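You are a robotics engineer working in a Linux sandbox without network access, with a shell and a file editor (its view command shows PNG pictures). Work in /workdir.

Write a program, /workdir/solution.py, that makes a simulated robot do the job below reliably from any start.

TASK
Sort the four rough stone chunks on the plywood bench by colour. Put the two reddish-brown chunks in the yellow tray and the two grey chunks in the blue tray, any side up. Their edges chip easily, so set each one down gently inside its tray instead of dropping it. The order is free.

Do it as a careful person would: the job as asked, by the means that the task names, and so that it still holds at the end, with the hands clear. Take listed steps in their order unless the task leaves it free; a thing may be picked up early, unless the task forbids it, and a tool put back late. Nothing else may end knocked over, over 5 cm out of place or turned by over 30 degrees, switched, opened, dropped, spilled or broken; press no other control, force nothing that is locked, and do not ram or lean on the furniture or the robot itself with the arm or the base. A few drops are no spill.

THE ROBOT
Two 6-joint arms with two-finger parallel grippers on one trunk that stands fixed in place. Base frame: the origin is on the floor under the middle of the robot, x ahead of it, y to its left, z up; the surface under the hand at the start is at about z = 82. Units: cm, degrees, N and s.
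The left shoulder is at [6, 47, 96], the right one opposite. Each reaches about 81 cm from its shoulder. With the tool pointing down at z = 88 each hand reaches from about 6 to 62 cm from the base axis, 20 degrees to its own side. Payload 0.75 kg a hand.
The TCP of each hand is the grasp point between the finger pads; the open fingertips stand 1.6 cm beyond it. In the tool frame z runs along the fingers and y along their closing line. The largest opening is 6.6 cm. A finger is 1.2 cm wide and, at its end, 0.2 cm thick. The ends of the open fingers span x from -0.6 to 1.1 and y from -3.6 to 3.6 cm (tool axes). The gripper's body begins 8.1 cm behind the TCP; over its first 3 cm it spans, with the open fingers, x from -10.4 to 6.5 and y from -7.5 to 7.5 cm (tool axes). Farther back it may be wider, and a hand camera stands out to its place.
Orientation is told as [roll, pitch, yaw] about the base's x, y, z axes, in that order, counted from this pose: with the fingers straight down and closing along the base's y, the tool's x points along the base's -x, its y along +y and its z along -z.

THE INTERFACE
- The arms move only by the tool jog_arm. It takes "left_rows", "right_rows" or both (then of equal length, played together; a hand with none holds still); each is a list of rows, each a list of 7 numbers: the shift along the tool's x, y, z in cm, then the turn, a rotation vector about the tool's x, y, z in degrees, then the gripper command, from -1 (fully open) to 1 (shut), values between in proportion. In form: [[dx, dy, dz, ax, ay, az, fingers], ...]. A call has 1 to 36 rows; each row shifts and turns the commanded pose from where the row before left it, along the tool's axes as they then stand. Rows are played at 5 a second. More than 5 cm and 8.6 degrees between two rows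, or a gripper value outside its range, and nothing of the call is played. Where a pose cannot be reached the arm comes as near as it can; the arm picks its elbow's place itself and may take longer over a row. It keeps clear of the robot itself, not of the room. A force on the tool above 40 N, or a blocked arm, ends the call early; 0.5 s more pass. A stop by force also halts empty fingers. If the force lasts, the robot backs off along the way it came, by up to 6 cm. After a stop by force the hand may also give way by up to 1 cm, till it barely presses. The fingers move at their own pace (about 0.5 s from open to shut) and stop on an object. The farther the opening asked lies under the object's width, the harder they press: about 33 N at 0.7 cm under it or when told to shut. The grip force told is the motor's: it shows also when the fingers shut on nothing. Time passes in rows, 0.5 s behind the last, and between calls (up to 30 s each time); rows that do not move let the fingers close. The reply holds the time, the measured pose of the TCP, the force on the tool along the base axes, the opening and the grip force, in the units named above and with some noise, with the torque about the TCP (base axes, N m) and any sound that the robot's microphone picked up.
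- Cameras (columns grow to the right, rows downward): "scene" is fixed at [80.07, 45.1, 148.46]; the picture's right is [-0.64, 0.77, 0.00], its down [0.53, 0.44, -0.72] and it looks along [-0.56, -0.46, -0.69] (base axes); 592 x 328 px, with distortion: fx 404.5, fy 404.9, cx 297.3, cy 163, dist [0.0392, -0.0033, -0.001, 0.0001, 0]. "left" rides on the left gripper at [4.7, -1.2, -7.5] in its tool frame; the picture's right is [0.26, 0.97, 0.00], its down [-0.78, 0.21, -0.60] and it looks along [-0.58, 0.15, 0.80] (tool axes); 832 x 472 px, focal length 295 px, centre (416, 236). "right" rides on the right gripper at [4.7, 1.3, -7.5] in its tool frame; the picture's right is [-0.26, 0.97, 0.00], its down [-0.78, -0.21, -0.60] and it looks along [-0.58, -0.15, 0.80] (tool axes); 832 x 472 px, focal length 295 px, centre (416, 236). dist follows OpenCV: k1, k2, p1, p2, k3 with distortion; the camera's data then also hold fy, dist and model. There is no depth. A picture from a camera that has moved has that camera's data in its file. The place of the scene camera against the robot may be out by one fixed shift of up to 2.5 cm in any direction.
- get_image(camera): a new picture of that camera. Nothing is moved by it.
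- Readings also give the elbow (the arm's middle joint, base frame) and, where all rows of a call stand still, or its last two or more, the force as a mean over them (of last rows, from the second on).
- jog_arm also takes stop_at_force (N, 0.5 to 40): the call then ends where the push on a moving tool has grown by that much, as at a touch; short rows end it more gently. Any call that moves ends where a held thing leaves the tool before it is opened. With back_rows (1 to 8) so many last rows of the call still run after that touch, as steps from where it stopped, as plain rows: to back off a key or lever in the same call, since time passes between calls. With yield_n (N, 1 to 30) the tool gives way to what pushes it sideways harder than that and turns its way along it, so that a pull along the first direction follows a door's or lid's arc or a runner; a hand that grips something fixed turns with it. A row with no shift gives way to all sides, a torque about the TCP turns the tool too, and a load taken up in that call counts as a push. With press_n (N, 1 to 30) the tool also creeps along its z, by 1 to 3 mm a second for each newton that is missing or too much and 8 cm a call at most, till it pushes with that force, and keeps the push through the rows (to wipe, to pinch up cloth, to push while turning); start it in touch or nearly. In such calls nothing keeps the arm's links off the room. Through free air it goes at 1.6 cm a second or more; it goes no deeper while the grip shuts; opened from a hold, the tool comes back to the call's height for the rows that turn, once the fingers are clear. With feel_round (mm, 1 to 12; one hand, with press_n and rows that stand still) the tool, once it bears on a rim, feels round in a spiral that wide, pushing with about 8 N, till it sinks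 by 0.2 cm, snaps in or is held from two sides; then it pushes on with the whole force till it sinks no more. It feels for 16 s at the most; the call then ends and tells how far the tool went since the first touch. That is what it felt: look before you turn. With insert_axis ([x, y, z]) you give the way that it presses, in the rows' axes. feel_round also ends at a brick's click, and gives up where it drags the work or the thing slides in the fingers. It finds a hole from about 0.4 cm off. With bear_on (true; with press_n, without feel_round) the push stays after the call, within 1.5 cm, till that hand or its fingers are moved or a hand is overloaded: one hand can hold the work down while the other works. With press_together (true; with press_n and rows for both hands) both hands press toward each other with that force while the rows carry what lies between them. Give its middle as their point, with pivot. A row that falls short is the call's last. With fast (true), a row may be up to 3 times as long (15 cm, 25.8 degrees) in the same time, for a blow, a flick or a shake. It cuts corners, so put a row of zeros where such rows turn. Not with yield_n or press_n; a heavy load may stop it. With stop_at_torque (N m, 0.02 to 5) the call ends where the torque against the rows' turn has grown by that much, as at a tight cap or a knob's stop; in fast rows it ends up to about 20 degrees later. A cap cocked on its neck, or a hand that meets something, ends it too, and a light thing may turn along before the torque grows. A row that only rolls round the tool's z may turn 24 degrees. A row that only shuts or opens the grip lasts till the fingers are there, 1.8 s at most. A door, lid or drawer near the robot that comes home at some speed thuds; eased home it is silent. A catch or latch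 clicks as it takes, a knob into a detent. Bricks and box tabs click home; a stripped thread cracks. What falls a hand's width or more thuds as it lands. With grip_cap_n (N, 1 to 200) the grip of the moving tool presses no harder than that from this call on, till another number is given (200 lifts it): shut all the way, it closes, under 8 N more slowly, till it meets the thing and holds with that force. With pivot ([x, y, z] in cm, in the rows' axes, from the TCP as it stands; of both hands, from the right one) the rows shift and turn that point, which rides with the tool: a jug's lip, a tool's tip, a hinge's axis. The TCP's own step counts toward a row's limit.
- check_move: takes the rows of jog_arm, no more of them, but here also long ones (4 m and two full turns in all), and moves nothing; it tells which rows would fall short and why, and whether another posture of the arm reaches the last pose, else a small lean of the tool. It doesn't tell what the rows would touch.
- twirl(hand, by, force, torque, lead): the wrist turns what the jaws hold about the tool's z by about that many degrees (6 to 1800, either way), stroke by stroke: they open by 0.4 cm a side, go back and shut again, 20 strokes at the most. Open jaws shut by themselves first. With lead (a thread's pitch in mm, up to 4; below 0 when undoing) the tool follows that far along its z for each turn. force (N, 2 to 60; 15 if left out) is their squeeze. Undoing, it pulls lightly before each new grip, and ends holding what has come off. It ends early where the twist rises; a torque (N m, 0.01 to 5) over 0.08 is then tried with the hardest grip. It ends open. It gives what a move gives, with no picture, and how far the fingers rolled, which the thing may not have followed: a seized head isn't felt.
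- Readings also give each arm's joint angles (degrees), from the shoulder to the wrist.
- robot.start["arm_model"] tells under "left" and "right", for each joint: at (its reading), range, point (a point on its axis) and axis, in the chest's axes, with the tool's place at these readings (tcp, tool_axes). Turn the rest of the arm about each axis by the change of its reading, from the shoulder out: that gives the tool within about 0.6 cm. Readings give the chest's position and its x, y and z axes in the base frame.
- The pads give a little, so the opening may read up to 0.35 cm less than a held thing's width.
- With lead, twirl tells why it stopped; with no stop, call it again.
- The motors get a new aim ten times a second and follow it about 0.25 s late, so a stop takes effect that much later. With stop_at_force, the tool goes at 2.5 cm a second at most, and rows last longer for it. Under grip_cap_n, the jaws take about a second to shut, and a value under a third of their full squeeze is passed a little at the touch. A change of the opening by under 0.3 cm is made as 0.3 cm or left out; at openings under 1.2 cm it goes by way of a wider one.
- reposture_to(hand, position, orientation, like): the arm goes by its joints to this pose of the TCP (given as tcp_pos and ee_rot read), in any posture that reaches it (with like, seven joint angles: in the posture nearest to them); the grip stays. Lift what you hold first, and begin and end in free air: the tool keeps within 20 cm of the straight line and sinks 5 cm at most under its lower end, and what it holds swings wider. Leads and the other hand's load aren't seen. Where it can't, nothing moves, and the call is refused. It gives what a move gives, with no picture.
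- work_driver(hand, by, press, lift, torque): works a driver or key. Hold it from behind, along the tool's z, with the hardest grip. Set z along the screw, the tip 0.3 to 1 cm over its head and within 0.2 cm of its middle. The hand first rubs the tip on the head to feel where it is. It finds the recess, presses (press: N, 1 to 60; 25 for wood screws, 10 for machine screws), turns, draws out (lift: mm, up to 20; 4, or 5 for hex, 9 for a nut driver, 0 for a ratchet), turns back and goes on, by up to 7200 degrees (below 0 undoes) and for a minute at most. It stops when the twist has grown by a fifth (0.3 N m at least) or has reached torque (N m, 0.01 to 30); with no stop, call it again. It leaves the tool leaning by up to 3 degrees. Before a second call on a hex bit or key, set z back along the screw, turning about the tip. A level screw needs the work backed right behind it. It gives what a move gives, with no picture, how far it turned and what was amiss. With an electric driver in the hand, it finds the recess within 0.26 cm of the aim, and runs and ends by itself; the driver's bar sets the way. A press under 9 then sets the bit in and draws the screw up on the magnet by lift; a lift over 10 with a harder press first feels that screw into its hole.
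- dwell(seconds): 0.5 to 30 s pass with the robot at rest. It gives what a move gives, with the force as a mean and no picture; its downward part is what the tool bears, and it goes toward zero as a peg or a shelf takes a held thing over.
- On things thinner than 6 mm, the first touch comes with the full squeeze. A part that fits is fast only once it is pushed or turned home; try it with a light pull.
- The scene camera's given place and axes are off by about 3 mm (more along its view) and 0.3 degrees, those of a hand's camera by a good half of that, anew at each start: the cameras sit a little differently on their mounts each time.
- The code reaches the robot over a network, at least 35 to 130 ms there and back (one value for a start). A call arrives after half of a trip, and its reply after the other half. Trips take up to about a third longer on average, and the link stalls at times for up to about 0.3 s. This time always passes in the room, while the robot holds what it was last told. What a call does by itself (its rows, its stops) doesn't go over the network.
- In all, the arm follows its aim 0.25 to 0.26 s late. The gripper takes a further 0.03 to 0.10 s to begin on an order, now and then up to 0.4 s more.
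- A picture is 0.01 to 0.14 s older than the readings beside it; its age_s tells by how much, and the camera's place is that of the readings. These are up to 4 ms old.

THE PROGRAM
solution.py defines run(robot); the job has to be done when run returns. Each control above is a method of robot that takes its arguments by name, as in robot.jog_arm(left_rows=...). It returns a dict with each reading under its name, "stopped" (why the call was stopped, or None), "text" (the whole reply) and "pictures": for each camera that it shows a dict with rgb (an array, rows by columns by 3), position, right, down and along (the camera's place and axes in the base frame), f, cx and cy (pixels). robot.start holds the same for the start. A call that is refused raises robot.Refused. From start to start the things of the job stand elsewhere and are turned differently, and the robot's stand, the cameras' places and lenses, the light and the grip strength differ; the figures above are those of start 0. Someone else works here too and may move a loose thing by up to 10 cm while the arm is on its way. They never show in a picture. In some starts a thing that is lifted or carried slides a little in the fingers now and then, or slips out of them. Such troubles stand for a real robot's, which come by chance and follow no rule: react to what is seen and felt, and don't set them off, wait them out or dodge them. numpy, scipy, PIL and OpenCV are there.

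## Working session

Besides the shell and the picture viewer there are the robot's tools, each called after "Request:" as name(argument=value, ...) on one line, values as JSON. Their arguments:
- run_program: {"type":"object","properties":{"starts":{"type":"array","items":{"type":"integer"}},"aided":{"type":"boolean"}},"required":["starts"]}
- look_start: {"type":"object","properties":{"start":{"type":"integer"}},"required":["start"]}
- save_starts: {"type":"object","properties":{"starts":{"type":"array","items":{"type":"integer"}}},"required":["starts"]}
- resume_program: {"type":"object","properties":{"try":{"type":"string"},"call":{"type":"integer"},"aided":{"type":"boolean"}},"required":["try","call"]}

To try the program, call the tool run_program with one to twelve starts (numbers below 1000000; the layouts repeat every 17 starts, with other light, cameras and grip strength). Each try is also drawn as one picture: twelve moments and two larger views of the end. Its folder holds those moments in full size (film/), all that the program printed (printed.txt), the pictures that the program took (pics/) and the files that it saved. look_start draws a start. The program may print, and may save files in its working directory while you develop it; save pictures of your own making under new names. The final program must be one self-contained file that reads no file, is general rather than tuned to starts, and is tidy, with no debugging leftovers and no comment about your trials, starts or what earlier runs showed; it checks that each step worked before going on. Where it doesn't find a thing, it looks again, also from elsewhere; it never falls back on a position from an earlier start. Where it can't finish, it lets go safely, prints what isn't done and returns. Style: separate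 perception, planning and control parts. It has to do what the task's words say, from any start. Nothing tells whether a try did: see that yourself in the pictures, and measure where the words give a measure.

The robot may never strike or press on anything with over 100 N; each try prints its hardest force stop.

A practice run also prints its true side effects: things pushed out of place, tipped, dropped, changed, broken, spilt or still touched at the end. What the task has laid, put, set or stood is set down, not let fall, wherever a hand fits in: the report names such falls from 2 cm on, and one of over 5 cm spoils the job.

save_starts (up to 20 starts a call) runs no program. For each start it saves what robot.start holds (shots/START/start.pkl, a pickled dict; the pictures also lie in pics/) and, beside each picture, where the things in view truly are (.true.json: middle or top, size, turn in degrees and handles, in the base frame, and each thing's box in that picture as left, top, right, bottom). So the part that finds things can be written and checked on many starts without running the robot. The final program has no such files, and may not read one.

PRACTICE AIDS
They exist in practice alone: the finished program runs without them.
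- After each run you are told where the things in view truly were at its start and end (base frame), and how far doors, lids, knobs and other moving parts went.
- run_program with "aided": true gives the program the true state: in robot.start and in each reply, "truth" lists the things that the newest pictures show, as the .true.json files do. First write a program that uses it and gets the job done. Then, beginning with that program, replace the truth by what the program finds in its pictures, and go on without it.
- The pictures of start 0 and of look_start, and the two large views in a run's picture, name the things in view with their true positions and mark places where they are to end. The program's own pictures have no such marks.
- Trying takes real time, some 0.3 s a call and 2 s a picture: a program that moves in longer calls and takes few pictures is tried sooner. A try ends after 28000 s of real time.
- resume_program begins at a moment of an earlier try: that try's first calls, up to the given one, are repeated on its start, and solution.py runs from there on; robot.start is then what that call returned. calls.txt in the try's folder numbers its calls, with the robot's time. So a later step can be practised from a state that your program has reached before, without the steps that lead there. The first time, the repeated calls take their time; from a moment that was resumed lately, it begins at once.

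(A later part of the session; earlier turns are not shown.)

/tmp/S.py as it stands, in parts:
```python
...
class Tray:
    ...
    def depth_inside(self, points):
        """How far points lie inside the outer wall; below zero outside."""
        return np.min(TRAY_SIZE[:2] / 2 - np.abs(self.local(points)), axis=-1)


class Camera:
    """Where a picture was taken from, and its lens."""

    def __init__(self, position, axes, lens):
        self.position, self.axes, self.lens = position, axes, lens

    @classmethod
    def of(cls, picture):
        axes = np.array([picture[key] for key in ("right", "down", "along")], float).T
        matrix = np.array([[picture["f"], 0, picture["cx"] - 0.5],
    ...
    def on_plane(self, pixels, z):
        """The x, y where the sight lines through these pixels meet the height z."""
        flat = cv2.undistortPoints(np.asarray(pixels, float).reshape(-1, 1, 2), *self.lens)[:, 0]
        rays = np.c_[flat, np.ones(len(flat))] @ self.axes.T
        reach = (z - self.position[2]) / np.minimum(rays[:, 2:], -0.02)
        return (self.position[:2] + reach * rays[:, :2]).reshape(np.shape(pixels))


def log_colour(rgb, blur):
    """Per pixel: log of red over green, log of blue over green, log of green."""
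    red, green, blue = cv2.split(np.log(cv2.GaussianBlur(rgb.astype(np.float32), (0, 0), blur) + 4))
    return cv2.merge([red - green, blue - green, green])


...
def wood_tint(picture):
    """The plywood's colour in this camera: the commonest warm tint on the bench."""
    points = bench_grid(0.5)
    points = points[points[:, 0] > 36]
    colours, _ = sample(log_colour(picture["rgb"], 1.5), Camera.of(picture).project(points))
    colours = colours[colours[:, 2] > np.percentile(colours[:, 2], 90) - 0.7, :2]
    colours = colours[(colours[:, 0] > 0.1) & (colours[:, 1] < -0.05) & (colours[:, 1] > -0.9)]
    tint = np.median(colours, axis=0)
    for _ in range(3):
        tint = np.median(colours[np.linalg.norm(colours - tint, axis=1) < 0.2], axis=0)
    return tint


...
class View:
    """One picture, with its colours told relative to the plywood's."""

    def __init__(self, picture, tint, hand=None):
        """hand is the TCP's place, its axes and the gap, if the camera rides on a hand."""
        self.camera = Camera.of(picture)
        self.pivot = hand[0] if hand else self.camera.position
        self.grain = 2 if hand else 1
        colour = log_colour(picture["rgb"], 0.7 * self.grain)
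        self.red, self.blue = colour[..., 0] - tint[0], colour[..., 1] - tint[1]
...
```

```bash
cd /workdir && mkdir -p old && cp src/*.py old/ && rm src/*.py && cat > src/p0_head.py <<'EOF'
"""Sort the stone chunks by colour: reddish-brown to the yellow tray, grey to the blue tray.

Perception  finds chunks, trays and clutter in the scene and hand pictures.
Planning    chooses the arm, the grasp and the place where a chunk is set down.
Control     moves the arms, feels for touch and checks every step.

Lengths are in cm, angles in degrees, places in the base frame unless told otherwise.
"""
import itertools
from dataclasses import dataclass, replace

import cv2
import numpy as np
from scipy.optimize import least_squares
from scipy.spatial.transform import Rotation

TRAY_FOR = {"red": "yellow", "grey": "blue"}
CHUNKS_PER_TRAY = 2

BENCH_Z = 82.0
WORK_AREA = ((24.0, 68.0), (-58.0, 58.0))      # x and y ranges that are searched
CHUNK_HEIGHT = 3.1
CHUNK_Z = BENCH_Z + CHUNK_HEIGHT / 2
TRAY_SIZE = np.array([15.0, 11.0, 4.0])
TRAY_WALL = 0.4                                # also the thickness of its floor
RIM_Z = BENCH_Z + TRAY_SIZE[2]

MAX_GAP = 6.6
PAD = np.array([0.2, 0.0, 0.0])                # middle of the pads, tool frame
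# Cuts through a finger from its tip up: tool z, x from, x to, and inner and outer
# face measured outward from half the gap.
FINGER = np.array([[1.6, -0.25, 0.85, 0.0, 0.2],
                   [-0.4, -1.0, 1.4, 0.15, 1.25],
                   [-2.7, -1.9, 2.0, 0.35, 2.4],
                   [-3.9, -2.3, 2.6, 0.45, 2.6],
                   [-5.2, -2.4, 2.6, 0.55, 2.7],
                   [-8.1, -1.9, 1.9, 0.8, 2.7]])
# The underside of the gripper's body, tool frame.
BODY = np.array([[x, y, -8.1] for x, y in ((6.5, 4), (3, 7.5), (-4, 7.5), (-10.4, 4),
                                           (-10.4, -4), (-4, -7.5), (3, -7.5), (6.5, -4))])


# ========================================================================= geometry

def turn(axes, degrees):
    return Rotation.from_euler(axes, degrees, degrees=True).as_matrix()


def flat_turn(degrees):
    cos, sin = direction(degrees)
    return np.array([[cos, -sin], [sin, cos]])


def lean(angles):
    """The rotation by a rotation vector in degrees; its z may be left out."""
    return Rotation.from_rotvec(np.append(angles, 0.0)[:3], degrees=True).as_matrix()


def direction(degrees):
    return np.array([np.cos(np.radians(degrees)), np.sin(np.radians(degrees))])


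def distance(a, b):
    return np.linalg.norm(a - b, axis=-1)


def at_height(points, z):
    return np.concatenate([points, np.full(np.shape(points)[:-1] + (1,), z)], axis=-1)


def nearest_half_turn(angle, wanted):
    """The angle, give or take half turns, that is nearest to the wanted one."""
    return wanted + (angle - wanted + 90) % 180 - 90


def in_work_area(point):
    return all(low < value < high for value, (low, high) in zip(point, WORK_AREA))


def bench_grid(spacing):
    return np.array(list(itertools.product(*(np.arange(low, high, spacing) for low, high in WORK_AREA))))


def convex_hull(points):
    return points[cv2.convexHull(points.astype(np.float32), returnPoints=False)[:, 0]]


def polygon_area(polygon):
    return cv2.contourArea(polygon.astype(np.float32))


def polygon_centre(polygon):
    moments = cv2.moments(polygon.astype(np.float32))
    return np.array([moments["m10"], moments["m01"]]) / moments["m00"]


def along_polygon(corners, spacing):
    """Points no farther than spacing apart round a closed polygon."""
    return np.vstack([np.linspace(a, b, int(distance(a, b) / spacing) + 1, endpoint=False)
                      for a, b in zip(corners, np.roll(corners, -1, axis=0))])


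def distance_outside(polygon, points):
    """Signed distance of points from a convex polygon; below zero inside."""
    edges = np.roll(polygon, -1, axis=0) - polygon
    normals = edges[:, ::-1] * [1, -1] / np.linalg.norm(edges, axis=1, keepdims=True).clip(1e-9)
    normals *= np.sign(np.sum((polygon - polygon.mean(axis=0)) * normals, axis=1, keepdims=True))
    return np.max(points @ normals.T - np.sum(polygon * normals, axis=1), axis=-1)


def finger_corners(gap, side):
    """Corners of one finger's cuts in the tool frame, [cut, corner, xyz]; side is +1 or -1."""
    return np.array([[[x, side * (gap / 2 + y), z] for x, y in
                      ((x0, inner), (x1, inner), (x1, outer), (x0, outer))]
                     for z, x0, x1, inner, outer in FINGER])


EOF
cat > src/p1_perc.py <<'EOF'
# ======================================================================= perception

# Per colour of stone, relative to the plywood: the range of log(red / green), the range of
# log(blue / green), and how much the former may vary over one chunk.
STONE_TINTS = {"red": ((0.13, 0.42), (-0.3, 0.3), 0.11), "grey": ((-0.31, -0.09), (0.14, 0.52), 0.04)}


@dataclass(eq=False)
class Chunk:
    colour: str
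    centre: np.ndarray       # x, y
    shape: np.ndarray        # convex outline seen from above, about the centre
    pixel: np.ndarray        # the centre in the picture
    whole: bool              # not cut off by a finger or by the picture's edge
    score: float             # how sharp and convex its outline is

    @property
    def outline(self):
        return self.centre + self.shape


@dataclass
class Tray:
    colour: str
    centre: np.ndarray       # x, y
    yaw: float               # of the long side

    def corners(self):
        signs = np.array([[1, 1], [-1, 1], [-1, -1], [1, -1]])
        return self.centre + signs * TRAY_SIZE[:2] / 2 @ flat_turn(self.yaw).T

    def depth_inside(self, points):
        """How far points lie inside the outer wall; below zero outside."""
        return np.min(TRAY_SIZE[:2] / 2 - np.abs((points - self.centre) @ flat_turn(self.yaw)), axis=-1)

    def holds(self, chunk):
        return self.depth_inside(chunk.centre) > 1.5

    def carries(self, chunk, to):
        """The chunk as it lies once this tray has got to another place."""
        rotation = flat_turn(nearest_half_turn(to.yaw - self.yaw, 0))
        return replace(chunk, centre=to.centre + rotation @ (chunk.centre - self.centre),
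                       shape=chunk.shape @ rotation.T)


class Camera:
    """Where a picture was taken from, and its lens."""

    def __init__(self, position, axes, lens):
        self.position, self.axes, self.lens = position, axes, lens

    @classmethod
    def of(cls, picture):
        axes = np.array([picture[key] for key in ("right", "down", "along")], float).T
        matrix = np.array([[picture["f"], 0, picture["cx"] - 0.5],
                           [0, picture.get("fy", picture["f"]), picture["cy"] - 0.5], [0, 0, 1]])
        distortion = np.array(picture.get("dist", np.zeros(5)), float)
        return cls(np.array(picture["position"], float), axes, (matrix, distortion))

    def pixel_size(self, points):
        """The width of a pixel at these points."""
        return (points - self.position) @ self.axes[:, 2] / self.lens[0][0, 0]

    def project(self, points):
        matrix, (k1, k2, *_) = self.lens
        local = (points - self.position) @ self.axes
        flat = local[..., :2] / np.maximum(local[..., 2:], 0.2)
        r2 = np.minimum(np.sum(flat ** 2, axis=-1, keepdims=True), 2.0)
        return flat * (1 + k1 * r2 + k2 * r2 ** 2) * np.diag(matrix)[:2] + matrix[:2, 2]

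    def on_plane(self, pixels, z):
        """The x, y where the sight lines through these pixels meet the height z."""
        flat = cv2.undistortPoints(np.asarray(pixels, float).reshape(-1, 1, 2), *self.lens)[:, 0]
        rays = np.c_[flat, np.ones(len(flat))] @ self.axes.T
        reach = (z - self.position[2]) / np.minimum(rays[:, 2:], -0.02)
        return (self.position[:2] + reach * rays[:, :2]).reshape(np.shape(pixels))


def log_colour(rgb, blur):
    """Per pixel: log of red over green, log of blue over green, log of green."""
    red, green, blue = cv2.split(np.log(cv2.GaussianBlur(rgb.astype(np.float32), (0, 0), blur) + 4))
    return cv2.merge([red - green, blue - green, green])


def sample(image, pixels):
    """The image's values at the pixels; those outside it count as on its edge."""
    column, row = np.moveaxis(np.round(pixels).astype(int), -1, 0)
    return image[row.clip(0, image.shape[0] - 1), column.clip(0, image.shape[1] - 1)]


def disc(radius):
    return cv2.getStructuringElement(cv2.MORPH_ELLIPSE, (2 * radius + 1, 2 * radius + 1))


def grown(mask, radius):
    return cv2.dilate(mask.astype(np.uint8), disc(radius)) > 0


def without_specks(mask, radius):
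    return cv2.morphologyEx(mask.astype(np.uint8), cv2.MORPH_OPEN, disc(radius)) > 0


def outer_contours(mask):
    contours, _ = cv2.findContours(mask.astype(np.uint8), cv2.RETR_CCOMP, cv2.CHAIN_APPROX_NONE)
    return [c[:, 0] for c in contours if cv2.contourArea(c, oriented=True) < -15]


def pushed_out(contour, pixels):
    outward = contour - contour.mean(axis=0)
    return contour + pixels * outward / np.linalg.norm(outward, axis=1, keepdims=True).clip(1)


def cut_at_waist(contour):
    """The two halves of an outline that is pinched in, as that of two touching chunks is."""
    depth = -distance_outside(convex_hull(contour).astype(float), contour)
    first = np.argmax(depth)
    contour, depth = np.roll(contour, -first, axis=0), np.roll(depth, -first)
    others = np.arange(len(contour) // 4, 3 * len(contour) // 4)
    second = others[np.argmin(distance(contour[others], contour[0]) - depth[others])]
    return contour[:second], contour[second:]


def wood_tint(picture):
    """The plywood's colour in this camera: the commonest warm tint on the bench."""
    points = bench_grid(0.5)
    pixels = Camera.of(picture).project(at_height(points[points[:, 0] > 36], BENCH_Z))
    pixels = pixels[np.all((pixels > 0) & (pixels < picture["rgb"].shape[1::-1]), axis=1)]
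    colours = sample(log_colour(picture["rgb"], 1.5), pixels)
    colours = colours[colours[:, 2] > np.percentile(colours[:, 2], 90) - 0.7, :2]
    colours = colours[(colours[:, 0] > 0.1) & (colours[:, 1] < -0.05) & (colours[:, 1] > -0.9)]
    tint = np.median(colours, axis=0)
    for _ in range(3):
        tint = np.median(colours[distance(colours, tint) < 0.2], axis=0)
    return tint


class View:
    """One picture, with its colours told relative to the plywood's."""

    def __init__(self, picture, tint, hand=None):
        """hand, for a camera that rides on one: its TCP, axes, gap and whether it holds a chunk."""
        self.read_camera = Camera.of(picture)
        self.pivot = hand[0] if hand else self.read_camera.position
        self.grain = 2 if hand else 1
        colour = log_colour(picture["rgb"], 0.7 * self.grain)
        self.red, self.blue = colour[..., 0] - tint[0], colour[..., 1] - tint[1]
        self.light = colour[..., 2] - np.percentile(colour[..., 2], 85)
        self.woody = (np.abs(self.red + 0.4 * self.blue) < 0.09) & (np.abs(self.blue) < 0.3) & (self.light > -2.0)
        self.hidden = self._hand_mask(*hand) if hand else np.zeros(self.red.shape, bool)
        self.unsure = grown(self.hidden, 4)
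        self.unsure[:3] = self.unsure[-3:] = self.unsure[:, :3] = self.unsure[:, -3:] = True

    def camera(self, skew=(0.0, 0.0), lift=0.0):
        """The camera, if the hand truly is turned by skew and raised by lift from its readings."""
        read, rotation = self.read_camera, lean(skew)
        return Camera(self.pivot + rotation @ (read.position - self.pivot) + [0, 0, lift],
                      rotation @ read.axes, read.lens)

    def _silhouette(self, solids):
        mask = np.zeros(self.red.shape, np.uint8)
        for points in solids:
            cv2.fillConvexPoly(mask, convex_hull(self.read_camera.project(points)).astype(np.int32), 1)
        return mask

    def _hand_mask(self, tcp, axes, gap, holding):
        cuts = [tcp + finger_corners(gap, side) @ axes.T for side in (1, -1)]
        fingers = self._silhouette(np.vstack(pair) for finger in cuts for pair in zip(finger, finger[1:]))
        mask = (cv2.erode(fingers, disc(8)) > 0) | (grown(fingers, 14) & (self.light < -1.3))
        if holding:
            ring = direction(np.arange(0, 360, 30)).T * [3.4, 3.0]
            load = np.vstack([at_height(ring, 0.3), at_height(0.8 * ring, -1.3)])
            mask |= self._silhouette([tcp + (PAD + load) @ axes.T]) > 0
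        return mask

    def tray_mask(self, colour):
        if colour == "yellow":
            yellow = (self.blue + 0.5 * self.red < -0.25) & (self.light > -2.2) & ~self.hidden
            return without_specks(yellow, self.grain)
        bluish = (self.blue - self.red > 0.36) & (self.red < -0.07) & (self.blue + self.red > -0.05) & ~self.hidden
        core = without_specks(bluish & (self.red < -0.26) & (self.blue > 0.46), self.grain)
        blurred_edge = grown(core, 2 * self.grain)
        shaded_wall = grown(core, 8) & (self.light < -1.25)
        return without_specks(bluish & (blurred_edge | shaded_wall), self.grain)

    def clutter_distance(self, but=None):
        """Per pixel, the distance in pixels to anything but bare wood and the chunk `but`."""
        clutter = ~self.woody & ~self.unsure
        if but:
            solid = np.vstack([at_height(but.outline, CHUNK_Z + dz) for dz in (-0.8, 0.8)])
            clutter &= ~grown(self._silhouette([solid]), 5)
        return cv2.distanceTransform((~without_specks(clutter, 3)).astype(np.uint8), cv2.DIST_L2, 3).clip(0, 1e3)

    def _likeness(self, colour):
        """A map that is near zero on wood and trays, and about 0.25 on a chunk of this colour."""
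        if colour == "red":
            likeness = self.red + 0.4 * np.minimum(self.blue, 0.15) - np.maximum(self.blue - 0.35, 0)
        else:
            likeness = 0.35 * self.blue - 0.7 * self.red
            likeness -= 3 * np.maximum(-0.29 - self.red, 0) + 3 * np.maximum(self.red + 0.03, 0) * (likeness > 0)
            likeness -= 0.5 * np.maximum(-1.5 - self.light, 0)
        return np.where(self.hidden, 0, np.clip(likeness, -0.1, 0.45)).astype(np.float32)

    def chunks(self, camera=None):
        """The sharp-edged, convex, evenly tinted patches of a chunk's size and colour."""
        camera = camera or self.read_camera
        found = []
        for colour in TRAY_FOR:
            likeness = self._likeness(colour)
            for level in np.arange(0.06, 0.3, 0.025):
                for contour in outer_contours(without_specks(likeness > level, self.grain)):
                    area = polygon_area(camera.on_plane(contour, CHUNK_Z))
                    parts = [contour] if 6 < area < 45 else []
                    parts += cut_at_waist(contour) if 24 < area < 60 else []
                    found += [self._as_chunk(colour, part, likeness, camera) for part in parts]
        kept = []
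        for chunk in sorted(filter(None, found), key=lambda c: -c.score):
            if all(distance(chunk.centre, other.centre) > 2.8 for other in kept):
                kept.append(chunk)
        return kept

    def _as_chunk(self, colour, contour, likeness, camera):
        hull = convex_hull(contour)
        if polygon_area(hull) < 15:
            return None
        outline = camera.on_plane(hull, CHUNK_Z)
        centre = polygon_centre(outline)
        # An oblique view stretches the outline along the line of sight.
        sight = (centre - camera.position[:2]) / (camera.position[2] - CHUNK_Z)
        excess = (1 - 1 / np.sqrt(1 + 0.4 * sight @ sight)) / (sight @ sight + 1e-9)
        shape = (outline - centre) @ (np.eye(2) - excess * np.outer(sight, sight))
        short, long = sorted(cv2.minAreaRect(shape.astype(np.float32))[1])
        solidity = polygon_area(contour) / polygon_area(hull)
        if not (in_work_area(centre) and 7.5 < polygon_area(shape) < 25 and short > 2.5 and long < 7 and solidity > 0.85):
            return None

        middle = polygon_centre(hull)
        body = np.vstack([middle + k * (contour - middle) for k in (0.2, 0.45, 0.7)])
        red, blue, light = (sample(channel, body) for channel in (self.red, self.blue, self.light))
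        reds, blues, spread = STONE_TINTS[colour]
        if not (reds[0] < np.median(red) < reds[1] and blues[0] < np.median(blue) < blues[1]
                and red.std() < spread and light.std() < 0.31 and np.median(light) < 0.25):
            return None

        inner, outer = (sample(likeness, pushed_out(contour, step * self.grain)) for step in (-1.5, 1.5))
        score = np.mean(np.clip(inner - outer, -0.1, 0.2)) * solidity ** 4
        if score < 0.05 * self.grain:
            return None
        whole = sample(self.unsure, contour).mean() < 0.04
        return Chunk(colour, centre, shape, camera.project(at_height(centre, CHUNK_Z)), whole, score)


def triangulate(sightings):
    """From (view, chunk) pairs taken at two heights: the hand's skew and the chunk's true centre.

    Only the right skew makes the sight lines meet on the bench. None if no likely skew does.
    """
    def centres(skew):
        return [view.camera(skew).on_plane(chunk.pixel, CHUNK_Z) for view, chunk in sightings]

    skew = least_squares(lambda skew: np.r_[np.subtract(*centres(skew)) / 0.15, skew / 4], np.zeros(2)).x
    return (skew, centres(skew)[-1]) if np.linalg.norm(skew) < 11 else None


EOF
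cat > src/p2_tray.py <<'EOF'
@dataclass
class TrayFit:
    tray: Tray
    skew: np.ndarray         # how the hand truly is turned from its readings
    camera: Camera           # of the last view, corrected for that
    doubt: float             # how loosely the pictures fix the tray's place


def tray_border(view, colour, near):
    """Pixels on the silhouette of the tray-coloured patch that stands on wood, and its middle."""
    patches = []
    for contour in outer_contours(view.tray_mask(colour)):
        outline = convex_hull(view.read_camera.on_plane(contour, RIM_Z - 1))
        if polygon_area(outline) > 3:
            middle = polygon_centre(outline)
            if in_work_area(middle) and (near is None or distance(middle, near) < 19):
                around = pushed_out(contour, 5 * view.grain)
                on_wood = np.sum(sample(view.woody, around)) / max(np.sum(~sample(view.unsure, around)), 1)
                patches.append((min(polygon_area(outline), 150) * min(on_wood, 0.7), middle, contour))
    if not patches:
        return None
    weight, middle, _ = max(patches, key=lambda patch: patch[0])
    border = np.vstack([contour for _, other, contour in patches if distance(other, middle) < 11])
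    border = border[distance_outside(convex_hull(border).astype(float), border) > -2.0 * view.grain]
    border = border[~sample(view.unsure, border) & (sample(view.light, pushed_out(border, 3 * view.grain)) > -2.0)]
    return (border[::len(border) // 200 + 1], middle) if weight > 12 and len(border) > 30 else None


def box_misfit(tray, camera, border):
    """How far, in pixels, the border lies outside the silhouette of the tray."""
    nadir, above = camera.position[:2], camera.position[2] - RIM_Z
    foot = nadir + (tray.corners() - nadir) * above / (above + TRAY_SIZE[2])
    points = camera.on_plane(border, RIM_Z)
    outside = distance_outside(convex_hull(np.vstack([tray.corners(), foot])), points)
    return outside / camera.pixel_size(at_height(points, RIM_Z))


def fit_tray(views, colour, expected=None):
    """Fit the tray's box to its silhouettes, together with the real skew and height of the hand.

    None if the tray is not seen, or if the views do not all show a box of its size in one place.
    """
    seen = [tray_border(view, colour, expected and expected.centre) for view in views]
    if not all(seen):
        return None
    skew_doubt = 3.5 if views[0].hidden.any() else 0.4

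    def misfits(v):
        return [box_misfit(Tray(colour, v[:2], v[2]), view.camera(v[3:6], v[6]), border)
                for view, (border, _) in zip(views, seen)]

    def residuals(v, guess):
        robust = [np.sign(off) * np.sqrt(np.log1p((off / 1.5) ** 2) * 60 / len(off)) for off in misfits(v)]
        turned = nearest_half_turn(v[2] - guess[2], 0)
        return np.r_[np.concatenate(robust), (v[:2] - guess[:2]) / 6, turned / 30, v[3:6] / skew_doubt, v[6] / 0.6]

    starts = [np.r_[seen[0][1], yaw, np.zeros(4)] for yaw in range(0, 180, 30)]
    if expected:
        starts += [np.r_[centre, expected.yaw, np.zeros(4)] for centre in (seen[0][1], expected.centre)]
    best = min((least_squares(residuals, start, args=(starts[-1] if expected else start,),
                              x_scale=[1, 1, 6, 3, 3, 3, 1], max_nfev=40, ftol=1e-4) for start in starts),
               key=lambda fit: fit.cost)
    if min(np.mean(np.abs(off) < 3) for off in misfits(best.x)) < 0.6:
        return None
    spread = np.linalg.inv(best.jac.T @ best.jac)[:2, :2]
    return TrayFit(Tray(colour, best.x[:2], best.x[2]), best.x[3:6], views[-1].camera(best.x[3:6], best.x[6]),
                   np.sqrt(np.linalg.eigvalsh(spread)[-1]))


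EOF
cat > lib.py <<'EOF'
import glob,types,sys,numpy as np
np.set_printoptions(precision=2,suppress=True,linewidth=220)
def source(): return ''.join(open(f).read() for f in sorted(glob.glob('/workdir/src/p*.py')))
def load():
    src=source()
    m=types.ModuleType('S');sys.modules['S']=m
    open('/tmp/S.py','w').write(src)
    exec(compile(src,'/tmp/S.py','exec'),m.__dict__);return m
S=load()
R0=np.diag([-1.,1.,-1.])
def hand(r,h,holding=False): return np.array(r[h+'_tcp_pos']),S.turn('xyz',r[h+'_ee_rot'])@R0,r[h+'_finger_gap'],holding
EOF
cat > t_all.py <<'EOF'
from lib import *
import pickle,json,cv2,time,sys
E={};t0=time.time()
for i in range(77):
    s=pickle.load(open(f'shots/{i}/start.pkl','rb'))
    things=json.load(open(f'shots/{i}/pics/000_scene.true.json'))['things']
    th=sorted([t for t in things if t['name']=='parts tray'],key=lambda t:-t['centre'][1])
    rocks=[t for t in things if t['name']=='rock sample']
    for cam,cols in [('scene',(0,1)),('left',(0,)),('right',(1,))]:
        p=s['pictures'][cam];v=S.View(p,S.wood_tint(p),None if cam=='scene' else hand(s,cam))
        for k in cols:
            t=th[k]
            f=S.fit_tray([v],['yellow','blue'][k])
            if f is None: print(i,cam,k,'None');continue
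            e=[np.linalg.norm(f.tray.centre-t['centre'][:2]),abs((f.tray.yaw-t['yaw']+90)%180-90),f.doubt]
            E.setdefault((cam,k),[]).append(e)
            if e[0]>(4 if cam=='scene' else 2) or e[1]>7: print(i,cam,k,np.array(e))
        cs=v.chunks();hit=0
        for c in cs:
            d=min(np.linalg.norm(c.centre-t['centre'][:2]) for t in rocks)
            if d>4.5: print(i,cam,'false',c.colour,c.centre,round(c.score,3),c.whole)
            else: hit+=1
        if cam=='scene' and hit!=4: print(i,'hits',hit)
        E.setdefault(('hits',cam),[]).append([hit])
for k,e in E.items(): print(k,np.percentile(e,[50,95,100],axis=0).T.ravel(),np.sum(e))
print(time.time()-t0)
EOF
python t_all.py
```

```text
0 hits 3
1 scene false grey [62.88 14.28] 0.091 False
2 scene false grey [ 41.84 -41.38] 0.1 True
2 scene false grey [ 43.26 -37.62] 0.097 True
4 scene false grey [64.27 15.49] 0.085 False
4 scene false grey [ 45.2  -42.21] 0.071 True
4 hits 3
7 right false grey [ 41.64 -42.78] 0.113 False
10 scene false grey [ 34.75 -11.8 ] 0.104 True
11 scene false grey [ 64.25 -26.3 ] 0.051 True
13 left false grey [66.96 52.71] 0.14 False
14 scene false grey [63.22 29.13] 0.074 False
14 scene false grey [ 44.03 -39.63] 0.059 True
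18 scene false grey [ 64.02 -21.93] 0.091 False
18 scene false grey [ 62.81 -26.33] 0.052 False
18 right false grey [ 42.5  -43.59] 0.102 False
19 scene false grey [64.48 17.02] 0.127 True
19 scene false grey [29.59 13.92] 0.12 True
19 left false red [64.31 47.41] 0.103 False
19 right false grey [ 41.99 -38.59] 0.112 False
20 scene false grey [29.06  3.41] 0.087 True
20 scene false grey [28.26 19.61] 0.077 True
20 scene false grey [24.26 11.79] 0.064 True
21 scene false grey [ 29.18 -17.02] 0.084 True
22 hits 3
24 scene false grey [ 29.97 -11.36] 0.109 True
25 scene false grey [ 44.27 -45.07] 0.072 True
26 hits 3
27 scene false grey [67.5  19.82] 0.102 False
27 scene false grey [ 48.48 -38.61] 0.056 True
27 left 0 [2.29 3.44 1.51]
27 left false grey [35.75 -9.03] 0.177 True
28 scene false grey [55.05  1.7 ] 0.119 False
29 scene false grey [ 49.01 -42.48] 0.059 True
30 scene false grey [64.37 57.28] 0.125 True
30 scene false grey [ 66.56 -20.29] 0.111 False
30 scene false grey [ 57.02 -24.71] 0.067 False
30 left false grey [66.57 25.3 ] 0.158 True
31 scene false grey [56.54  4.53] 0.129 True
31 scene false grey [56.88 15.87] 0.124 False
31 scene false grey [56.65 12.2 ] 0.107 True
32 scene false grey [63.77 12.35] 0.144 True
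32 scene false grey [63.57 20.03] 0.053 False
33 scene false grey [58.87 -9.96] 0.137 True
33 scene false grey [59.12 -6.25] 0.116 True
33 hits 3
34 scene false grey [ 43.64 -36.75] 0.085 True
34 scene false grey [ 62.36 -33.36] 0.079 True
34 scene false grey [64.64 23.17] 0.073 True
34 scene false grey [ 44.83 -32.78] 0.07 True
35 right false grey [ 42.33 -43.72] 0.104 False
36 scene false grey [ 27.59 -30.7 ] 0.101 True
36 scene false grey [ 29.03 -34.89] 0.069 True
38 scene false grey [66.36 13.53] 0.088 False
38 scene false grey [ 47.19 -45.14] 0.053 True
39 scene false grey [ 58.35 -11.16] 0.099 True
39 scene false grey [ 58.54 -19.61] 0.085 True
39 hits 3
39 left false grey [67.74 26.24] 0.111 False
42 scene false grey [30.61 16.84] 0.108 True
43 scene false grey [30.69 14.81] 0.076 True
44 scene false grey [33.94 -2.28] 0.08 True
44 scene false grey [ 34.15 -20.32] 0.062 True
44 hits 3
44 left 0 [2.27 2.31 1.47]
45 scene false grey [ 66.89 -56.53] 0.074 True
45 scene false grey [ 42.52 -43.93] 0.072 True
46 scene false grey [33.93  5.87] 0.101 True
46 scene false grey [ 26.36 -48.74] 0.054 True
48 scene false grey [63.11 19.01] 0.15 True
48 scene false grey [62.99 24.61] 0.09 False
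48 scene false grey [ 43.82 -40.11] 0.061 True
49 scene false grey [63.   13.58] 0.151 True
49 scene false grey [62.87 21.57] 0.087 False
49 scene false grey [ 43.99 -47.12] 0.056 True
51 hits 3
52 scene false grey [ 30.7  -23.64] 0.079 True
54 scene false grey [29.5   4.09] 0.092 True
54 scene false grey [28.91 21.48] 0.088 True
55 hits 3
56 scene false grey [ 59.53 -11.3 ] 0.136 True
56 scene false grey [ 59.71 -21.54] 0.118 True
56 scene false grey [ 59.77 -17.89] 0.092 True
56 hits 2
58 scene false grey [ 45.9  -45.14] 0.073 True
60 scene false grey [56.42  7.08] 0.143 False
60 left false red [65.74 51.35] 0.117 False
61 scene false grey [64.    8.72] 0.077 True
61 left 0 [2.08 2.17 1.16]
62 scene false grey [64.04 13.11] 0.141 True
62 scene false grey [63.92 20.23] 0.074 False
62 scene false grey [28.53 28.9 ] 0.056 True
63 scene false grey [ 49.8  -45.93] 0.056 True
64 scene false grey [ 66.35 -38.06] 0.055 False
66 scene false grey [64.59 18.02] 0.134 True
66 scene false grey [64.42 23.55] 0.087 False
66 scene false grey [ 45.27 -41.73] 0.056 True
67 scene false grey [62.63 28.1 ] 0.086 False
68 scene false grey [55.67  9.89] 0.089 False
68 scene false grey [55.49 18.28] 0.06 False
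71 scene false grey [55.53 -8.57] 0.126 True
71 hits 3
75 scene false grey [ 45.18 -44.19] 0.054 True
76 scene false grey [32.03  0.71] 0.074 True
76 scene false grey [ 31.14 -12.84] 0.067 True
('scene', 0) [1.75 3.26 4.   0.66 2.09 3.24 0.66 0.87 1.75] 253.0766153001593
('scene', 1) [1.81 3.21 3.66 0.36 0.88 1.65 0.66 0.96 1.01] 233.50888785184577
('hits', 'scene') [4. 4. 4.] 296
('left', 0) [0.95 1.87 2.29 2.01 4.17 4.73 1.   1.5  1.85] 315.30663668804794
('hits', 'left') [2.  3.2 4. ] 179
('right', 1) [0.78 1.48 1.92 1.41 3.63 4.42 0.99 1.4  1.55] 279.6621867674853
('hits', 'right') [2. 4. 4.] 178
53.44899916648865
```

```bash
cd /workdir && cat > t_feat.py <<'EOF'
from lib import *
import pickle,json,cv2,time,sys,types
src=source()
src=src.replace('''        reds, blues, spread = STONE_TINTS[colour]
        if not (''','''        reds, blues, spread = STONE_TINTS[colour]
        ring=middle+1.4*(contour-middle);ok=~sample(self.unsure,ring)
        dbg=[polygon_area(shape),short,long,solidity,np.median(red),np.median(blue),np.median(light),red.std(),blue.std(),light.std(),np.median(light)-np.median(sample(self.light,ring)),sample(self.woody,ring)[ok].mean() if ok.any() else 1]
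        if False and not (''').replace('''        return Chunk(colour, centre, shape, camera.project(at_height(centre, CHUNK_Z)), whole, score)''','''        c=Chunk(colour, centre, shape, camera.project(at_height(centre, CHUNK_Z)), whole, score);c.dbg=dbg;return c''')
M=types.ModuleType('M');sys.modules['M']=M;exec(src,M.__dict__)
R=[]
for i in range(77):
    s=pickle.load(open(f'shots/{i}/start.pkl','rb'))
    rocks=[t for t in json.load(open(f'shots/{i}/pics/000_scene.true.json'))['things'] if t['name']=='rock sample']
    for cam in ('scene','left','right'):
        p=s['pictures'][cam];v=M.View(p,S.wood_tint(p),None if cam=='scene' else hand(s,cam));hit=0
        for c in v.chunks():
            if cam=='scene': ok=any(t['box'][0]<c.pixel[0]<t['box'][2] and t['box'][1]<c.pixel[1]<t['box'][3] for t in rocks)
            else: ok=min(np.linalg.norm(c.centre-t['centre'][:2]) for t in rocks)<5.5
            hit+=ok
            R.append([i,cam=='scene',ok,c.colour=='red',c.whole,*c.centre,c.score,*c.dbg])
        if cam=='scene' and hit!=4: print(i,hit)
R=np.array(R,float);np.save('/tmp/R.npy',R)
np.set_printoptions(precision=3)
print('x y score area short long sol r b l sdr sdb sdl dl ring')
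for sc in (1,0):
  for red in (0,1):
    t=R[(R[:,1]==sc)&(R[:,2]==1)&(R[:,3]==red)&(R[:,4]==1)];print('scene',sc,'red',red,len(t));print(np.percentile(t[:,5:],[0,2,50,98,100],axis=0))
EOF
python t_feat.py
```

```text
44 3
x y score area short long sol r b l sdr sdb sdl dl ring
scene 1 red 0 153
[[ 32.631 -19.678   0.056   9.899   2.873   3.555   0.905  -0.215   0.18   -1.102   0.004   0.005   0.049  -0.831   0.7  ]
 [ 33.307 -18.375   0.076  10.183   3.108   3.763   0.919  -0.209   0.198  -0.895   0.005   0.006   0.063  -0.749   0.871]
 [ 41.86   -1.683   0.118  13.27    3.744   4.339   0.966  -0.18    0.321  -0.509   0.011   0.015   0.128  -0.366   1.   ]
 [ 57.071   7.669   0.151  16.085   4.272   4.912   0.987  -0.131   0.397  -0.221   0.023   0.043   0.212  -0.054   1.   ]
 [ 58.081   9.45    0.159  18.155   4.738   5.332   0.993  -0.117   0.413  -0.184   0.031   0.055   0.283   0.686   1.   ]]
scene 1 red 1 154
[[32.391 -8.991  0.122 12.161  3.289  4.276  0.916  0.208 -0.132 -1.287  0.01   0.011  0.058 -1.228  0.676]
 [32.541 -7.461  0.141 13.747  3.455  4.474  0.956  0.215 -0.049 -1.114  0.012  0.015  0.098 -0.987  0.883]
 [44.57   9.6    0.159 16.433  4.122  4.932  0.972  0.255  0.105 -0.774  0.04   0.073  0.24  -0.615  1.   ]
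 [55.401 27.49   0.175 18.817  4.683  5.55   0.991  0.322  0.202 -0.387  0.079  0.167  0.404 -0.295  1.   ]
 [58.219 29.577  0.179 20.314  4.749  6.893  0.994  0.372  0.211 -0.322  0.099  0.195  0.421 -0.252  1.   ]]
scene 0 red 0 120
[[ 32.708 -19.635   0.137   9.348   2.863   4.172   0.971  -0.223   0.375  -0.67    0.002   0.003   0.04   -0.359   0.769]
 [ 32.846 -19.204   0.163  14.745   3.905   4.467   0.973  -0.222   0.378  -0.525   0.002   0.003   0.058  -0.287   0.949]
 [ 37.425  -2.398   0.182  16.523   4.194   4.842   0.981  -0.21    0.395  -0.248   0.005   0.006   0.085  -0.193   1.   ]
 [ 48.547   7.773   0.189  19.347   4.773   5.3     0.989  -0.193   0.408  -0.13    0.013   0.021   0.175  -0.033   1.   ]
 [ 55.565   8.843   0.189  19.607   4.931   5.462   0.99   -0.177   0.41   -0.068   0.015   0.028   0.24    0.076   1.   ]]
scene 0 red 1 112
[[32.205 -3.157  0.164 10.415  2.821  4.385  0.956  0.2    0.165 -0.746  0.006  0.006  0.034 -0.575  0.79 ]
 [32.322 -3.107  0.175 13.69   3.646  4.402  0.969  0.203  0.177 -0.648  0.007  0.008  0.048 -0.561  0.855]
 [40.234  8.914  0.183 16.356  4.144  4.986  0.98   0.217  0.198 -0.471  0.012  0.013  0.096 -0.34   1.   ]
 [55.005 29.723  0.187 19.63   4.608  5.706  0.986  0.239  0.211 -0.319  0.024  0.035  0.178 -0.142  1.   ]
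 [55.533 29.871  0.188 20.442  4.797  5.899  0.986  0.24   0.216 -0.264  0.028  0.043  0.184 -0.041  1.   ]]
```

```bash
cd /workdir && python - <<'EOF'
import numpy as np
np.set_printoptions(precision=3,suppress=True,linewidth=220)
R=np.load('/tmp/R.npy')
F=R[R[:,2]==0]
r,b,l,sdr,sdb,sdl,dl,ring=F[:,12:].T
g=(F[:,3]==0)&(r>-.31)&(r<-.09)&(b>.14)&(b<.52)&(sdr<.04)&(sdl<.31)&(ring>.6)
rd=(F[:,3]==1)&(r>.13)&(r<.42)&(b>-.3)&(b<.3)&(sdr<.11)&(sdl<.47)&(ring>.6)
print('i sc ok red whole x y score area short long sol r b l sdr sdb sdl dl ring')
print(F[g|rd][:,[0,1,3,4]+list(range(5,20))])
EOF
```

```text
i sc ok red whole x y score area short long sol r b l sdr sdb sdl dl ring
[[ 1.     1.     0.    ...  0.168 -0.006  0.667]
 [ 2.     1.     0.    ...  0.048  0.262  1.   ]
 [ 2.     1.     0.    ...  0.043  0.106  1.   ]
 ...
 [75.     1.     0.    ...  0.012  0.054  1.   ]
 [76.     1.     0.    ...  0.06  -0.149  0.957]
 [76.     1.     0.    ...  0.083 -0.104  0.737]]
```

```bash
cd /workdir && python - <<'EOF'
import numpy as np
np.set_printoptions(precision=2,suppress=True,linewidth=220,threshold=100000)
R=np.load('/tmp/R.npy')
F=R[R[:,2]==0]
r,b,l,sdr,sdb,sdl,dl,ring=F[:,12:].T
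g=(F[:,3]==0)&(r>-.31)&(r<-.09)&(b>.14)&(b<.52)&(sdr<.04)&(sdl<.31)&(ring>.65)
rd=(F[:,3]==1)&(r>.13)&(r<.42)&(b>-.3)&(b<.3)&(sdr<.11)&(sdl<.47)&(ring>.65)
print('i sc red whole x y score area short long sol r b l sdr sdb sdl dl ring')
sc=(F[:,6]<-35)
print(np.percentile(F[g&sc][:,5:],[0,50,100],axis=0))
print(F[(g&~sc)|rd][:,[0,1,3,4]+list(range(5,20))])
EOF
```

```text
i sc red whole x y score area short long sol r b l sdr sdb sdl dl ring
[[ 41.64 -47.12   0.05   9.29   2.62   4.82   0.93  -0.16   0.2   -0.45   0.02   0.03   0.01   0.     1.  ]
 [ 44.03 -42.48   0.07  22.31   5.15   5.73   0.96  -0.1    0.22   0.01   0.02   0.04   0.03   0.07   1.  ]
 [ 66.35 -36.75   0.11  24.73   5.62   6.98   0.99  -0.09   0.27   0.09   0.02   0.06   0.22   0.26   1.  ]]
[[  1.     1.     0.     0.    62.88  14.28   0.09  11.18   3.36   4.84   0.95  -0.22   0.43  -0.75   0.01   0.01   0.17  -0.01   0.67]
 [  4.     1.     0.     0.    64.27  15.49   0.09   8.08   2.66   4.13   0.95  -0.23   0.42  -0.93   0.01   0.02   0.21  -0.38   0.78]
 [ 10.     1.     0.     1.    34.75 -11.8    0.1   24.74   6.05   6.1    0.96  -0.21   0.38  -0.58   0.01   0.01   0.04  -0.31   0.75]
 [ 11.     1.     0.     1.    64.25 -26.3    0.05  11.56   3.66   4.16   0.86  -0.22   0.39  -1.27   0.03   0.03   0.1   -0.7    0.68]
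 [ 13.     0.     0.     0.    66.96  52.71   0.14   9.61   2.64   4.31   0.93  -0.22   0.43  -0.93   0.04   0.06   0.2    0.49   1.  ]
 [ 14.     1.     0.     0.    63.22  29.13   0.07  14.25   4.2    5.06   0.93  -0.24   0.44  -1.08   0.02   0.02   0.03  -0.53   0.68]
 [ 18.     1.     0.     0.    64.02 -21.93   0.09  14.95   3.22   5.69   0.95  -0.2    0.32  -0.68   0.01   0.01   0.28  -0.43   0.97]
 [ 18.     1.     0.     0.    62.81 -26.33   0.05  12.99   3.06   6.94   0.96  -0.2    0.33  -0.61   0.01   0.01   0.1   -0.18   0.96]
 [ 19.     1.     0.     1.    64.48  17.02   0.13  10.16   3.1    4.06   0.95  -0.22   0.41  -0.92   0.02   0.04   0.11  -0.54   0.76]
 [ 21.     1.     0.     1.    29.18 -17.02   0.08  13.     3.15   5.52   0.94  -0.21   0.34  -0.29   0.02   0.03   0.02  -0.25   0.83]
 [ 24.     1.     0.     1.    30.75  54.02   0.12  12.82   2.71   5.33   0.94  -0.26   0.42   0.37   0.02   0.03   0.06   0.41   1.  ]
 [ 28.     1.     0.     0.    55.05   1.7    0.12  23.02   3.96   7.     0.98  -0.26   0.48   0.25   0.02   0.03   0.17   0.27   1.  ]
 [ 31.     1.     0.     1.    56.54   4.53   0.13  24.02   4.58   6.77   0.93  -0.27   0.51  -0.03   0.04   0.06   0.21  -0.02   0.84]
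 [ 31.     1.     0.     0.    56.88  15.87   0.12  11.98   2.87   4.7    0.93  -0.28   0.33   0.05   0.02   0.04   0.16   0.24   0.82]
 [ 31.     1.     0.     1.    56.65  12.2    0.11  18.35   4.16   5.01   0.93  -0.27   0.34   0.24   0.02   0.03   0.21   0.24   0.84]
 [ 32.     1.     0.     0.    63.57  20.03   0.05   7.66   2.7    4.7    0.96  -0.23   0.41  -0.67   0.01   0.01   0.03  -0.2    0.94]
 [ 33.     1.     0.     1.    58.87  -9.96   0.14  17.05   4.43   4.81   0.93  -0.12   0.51  -0.17   0.03   0.05   0.19   0.2    0.87]
 [ 33.     1.     0.     1.    59.12  -6.25   0.12  13.41   3.46   4.57   0.92  -0.11   0.49  -0.23   0.03   0.06   0.2    0.08   0.75]
 [ 34.     1.     0.     1.    64.64  23.17   0.07  11.45   3.13   5.95   0.85  -0.21   0.44  -1.04   0.03   0.04   0.19  -0.36   0.75]
 [ 34.     1.     0.     1.    44.83 -32.78   0.07  13.86   3.8    5.01   0.98  -0.09   0.23   0.02   0.01   0.03   0.01   0.03   1.  ]
 [ 36.     1.     0.     1.    27.59 -30.7    0.1   21.3    4.25   6.29   0.97  -0.22   0.37  -0.33   0.01   0.01   0.13  -0.15   0.83]
 [ 36.     1.     0.     1.    29.03 -34.89   0.07   7.57   3.32   3.73   0.96  -0.21   0.36  -0.28   0.01   0.02   0.02  -0.13   1.  ]
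 [ 38.     1.     0.     0.    66.36  13.53   0.09  10.83   3.26   4.93   0.96  -0.23   0.43  -0.91   0.01   0.02   0.15  -0.43   0.94]
 [ 39.     1.     0.     1.    58.35 -11.16   0.1   24.66   4.57   6.71   0.92  -0.27   0.48   0.11   0.01   0.03   0.12   0.32   0.83]
 [ 39.     1.     0.     1.    58.54 -19.61   0.08  21.94   4.6    5.33   0.9   -0.14   0.46  -0.11   0.02   0.05   0.19   0.13   0.67]
 [ 43.     1.     0.     1.    30.69  14.81   0.08   9.31   2.56   4.68   0.93  -0.22   0.37  -0.22   0.03   0.05   0.04  -0.09   0.96]
 [ 44.     1.     0.     1.    33.94  -2.28   0.08  22.76   5.26   5.66   0.95  -0.22   0.37  -0.6    0.     0.     0.05   0.25   0.68]
 [ 44.     1.     0.     1.    34.15 -20.32   0.06  14.57   3.99   4.91   0.96  -0.21   0.36  -0.88   0.     0.01   0.09  -0.19   0.89]
 [ 48.     1.     0.     1.    63.11  19.01   0.15  12.48   2.91   4.68   0.96  -0.23   0.43  -0.99   0.01   0.02   0.15  -0.59   0.65]
 [ 49.     1.     0.     0.    62.87  21.57   0.09  12.8    2.98   5.87   0.99  -0.24   0.45  -0.9    0.01   0.01   0.03  -0.46   0.72]
 [ 52.     1.     0.     1.    30.7  -23.64   0.08  17.76   3.44   6.75   0.94  -0.21   0.34  -0.3    0.02   0.04   0.04  -0.14   0.82]
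 [ 54.     1.     0.     1.    29.5    4.09   0.09   9.77   3.56   4.2    0.91  -0.23   0.43  -0.66   0.02   0.03   0.14  -0.37   0.66]
 [ 56.     1.     0.     1.    59.53 -11.3    0.14  15.02   4.21   4.77   0.95  -0.28   0.47  -0.05   0.03   0.04   0.24   0.13   0.84]
 [ 56.     1.     0.     1.    59.71 -21.54   0.12  10.62   2.62   4.94   0.94  -0.14   0.4    0.04   0.02   0.03   0.26   0.51   0.87]
 [ 56.     1.     0.     1.    59.77 -17.89   0.09  18.93   4.63   4.7    0.9   -0.14   0.38   0.     0.01   0.04   0.25   0.16   0.68]
 [ 60.     1.     0.     0.    56.42   7.08   0.14  24.99   4.26   6.66   0.97  -0.26   0.46  -0.03   0.02   0.04   0.17   0.18   1.  ]
 [ 61.     1.     0.     1.    64.     8.72   0.08  22.78   4.48   6.71   0.92  -0.25   0.47   0.05   0.02   0.05   0.18   0.24   0.82]
 [ 62.     1.     0.     1.    28.53  28.9    0.06   8.32   3.31   3.43   0.95  -0.23   0.41  -0.4    0.     0.     0.1   -0.05   0.9 ]
 [ 66.     1.     0.     0.    64.42  23.55   0.09  10.51   3.6    4.27   0.97  -0.24   0.45  -0.84   0.01   0.01   0.03  -0.46   0.71]
 [ 67.     1.     0.     0.    62.63  28.1    0.09   8.91   2.54   4.84   0.97  -0.22   0.42  -0.72   0.01   0.02   0.01  -0.08   0.67]
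 [ 68.     1.     0.     0.    55.67   9.89   0.09  24.64   4.55   6.73   0.93  -0.26   0.48   0.04   0.02   0.05   0.17   0.05   0.98]
 [ 68.     1.     0.     0.    55.49  18.28   0.06  24.86   4.4    6.62   0.94  -0.31   0.29   0.01   0.03   0.02   0.17   0.04   1.  ]
 [ 71.     1.     0.     1.    55.53  -8.57   0.13  13.4    3.44   4.79   0.95  -0.14   0.48   0.04   0.03   0.02   0.19   0.38   0.86]
 [ 76.     1.     0.     1.    32.03   0.71   0.07   7.8    2.75   4.18   0.92  -0.21   0.34  -0.33   0.01   0.02   0.06  -0.15   0.96]
 [ 76.     1.     0.     1.    31.14 -12.84   0.07  18.83   4.67   6.29   0.9   -0.2    0.36  -0.35   0.01   0.01   0.08  -0.1    0.74]]
```

```bash
cd /workdir && python - <<'EOF'
s=open('src/p1_perc.py').read()
s=s.replace('''# Per colour of stone, relative to the plywood: the range of log(red / green), the range of
# log(blue / green), and how much the former may vary over one chunk.
STONE_TINTS = {"red": ((0.13, 0.42), (-0.3, 0.3), 0.11), "grey": ((-0.31, -0.09), (0.14, 0.52), 0.04)}
''','''# Per colour of stone, relative to the plywood: the ranges of log(red / green) and of
# log(blue / green), and how much the former and the log brightness may vary over one chunk.
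STONE_LOOKS = {"red": ((0.13, 0.42), (-0.3, 0.3), 0.12, 0.47),
               "grey": ((-0.31, -0.1), (0.14, 0.52), 0.04, 0.31)}
''')
old=s[s.index("        middle = polygon_centre(hull)\n        body"):s.index("def triangulate")]
new='''        if not self._looks_like_stone(colour, contour, polygon_centre(hull)):
            return None
        inner, outer = (sample(likeness, pushed_out(contour, step * self.grain)) for step in (-1.5, 1.5))
        sharpness = np.mean(np.clip(inner - outer, -0.1, 0.2)) * solidity ** 4
        if sharpness < 0.05 * self.grain:
            return None
        whole = sample(self.unsure, contour).mean() < 0.04
        score = sharpness * np.exp(-((long - 4.7) / 3) ** 2 - ((short - 4.0) / 2) ** 2)
        return Chunk(colour, centre, shape, camera.project(at_height(centre, CHUNK_Z)), whole, score)

    def _looks_like_stone(self, colour, contour, middle):
        """Evenly of the stone's tint, faceted, darker than wood, and lying on wood or in a tray."""
        body = np.vstack([middle + k * (contour - middle) for k in (0.2, 0.45, 0.7)])
        red, blue, light = (sample(channel, body) for channel in (self.red, self.blue, self.light))
        reds, blues, tint_spread, light_spread = STONE_LOOKS[colour]
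        if not (reds[0] < np.median(red) < reds[1] and blues[0] < np.median(blue) < blues[1]
                and red.std() < tint_spread and 0.022 < light.std() < light_spread):
            return False
        ring = middle + 1.4 * (contour - middle)
        ring = ring[~sample(self.unsure, ring)]
        on_wood = sample(self.woody, ring)
        in_tray = sample(self.trays["yellow"], ring) | sample(self.trays["blue"], ring)
        if on_wood.sum() > 0.6 * len(ring) and np.median(light) > np.percentile(sample(self.light, ring[on_wood]), 75):
            return False
        return np.sum(on_wood | in_tray) >= 0.55 * len(ring)


'''
s=s.replace(old,new).replace("    score: float             # how sharp and convex its outline is","    score: float             # how like a chunk's its outline is")
s=s.replace("""self.unsure[:, -3:] = True
""","""self.unsure[:, -3:] = True
        self.trays = {colour: self._tray_mask(colour) for colour in TRAY_FOR.values()}
""").replace("def tray_mask(","def _tray_mask(").replace("solidity > 0.85):\n            return None\n\n","solidity > 0.85):\n            return None\n")
open('src/p1_perc.py','w').write(s)
s=open('src/p2_tray.py').read().replace("view.tray_mask(colour)","view.trays[colour]");open('src/p2_tray.py','w').write(s)
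EOF
cat > t_scene.py <<'EOF'
from lib import *
import pickle,json,cv2,time
n=0
for i in range(77):
    s=pickle.load(open(f'shots/{i}/start.pkl','rb'));p=s['pictures']['scene']
    th=[t for t in json.load(open(f'shots/{i}/pics/000_scene.true.json'))['things'] if t['name']=='rock sample']
    cs=S.View(p,S.wood_tint(p)).chunks();n+=len(cs)
    for col in S.TRAY_FOR:
        l=[(any(t['box'][0]<c.pixel[0]<t['box'][2] and t['box'][1]<c.pixel[1]<t['box'][3] for t in th),c.centre,round(float(c.score),3)) for c in cs if c.colour==col]
        if sum(x[0] for x in l[:2])!=2: print(i,col,l)
    for cam in ('left','right'):
        p=s['pictures'][cam]
        for c in S.View(p,S.wood_tint(p),hand(s,cam)).chunks():
            if min(np.linalg.norm(c.centre-t['centre'][:2]) for t in th)>5.5: print(i,cam,'false',c.colour,c.centre,round(c.score,3),c.whole)
print(n,77*4)
EOF
python t_scene.py
```

```text
13 left false grey [66.96 52.71] 0.087 False
30 left false grey [66.57 25.3 ] 0.102 True
33 grey [(True, array([49.54, -1.03]), 0.129), (False, array([59.12, -6.25]), 0.108), (True, array([39.2 , -4.87]), 0.094)]
36 grey [(True, array([42.68,  2.18]), 0.109), (False, array([ 27.59, -30.7 ]), 0.075), (True, array([33.3 , -4.39]), 0.06), (False, array([ 29.03, -34.89]), 0.056)]
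39 grey [(True, array([ 47.4 , -18.76]), 0.084), (False, array([ 58.54, -19.61]), 0.074), (True, array([ 38.8 , -17.56]), 0.07)]
39 left false grey [67.74 26.24] 0.063 False
44 grey [(True, array([57.08,  8.82]), 0.149), (False, array([ 34.15, -20.32]), 0.061), (False, array([33.94, -2.28]), 0.048)]
355 308
```

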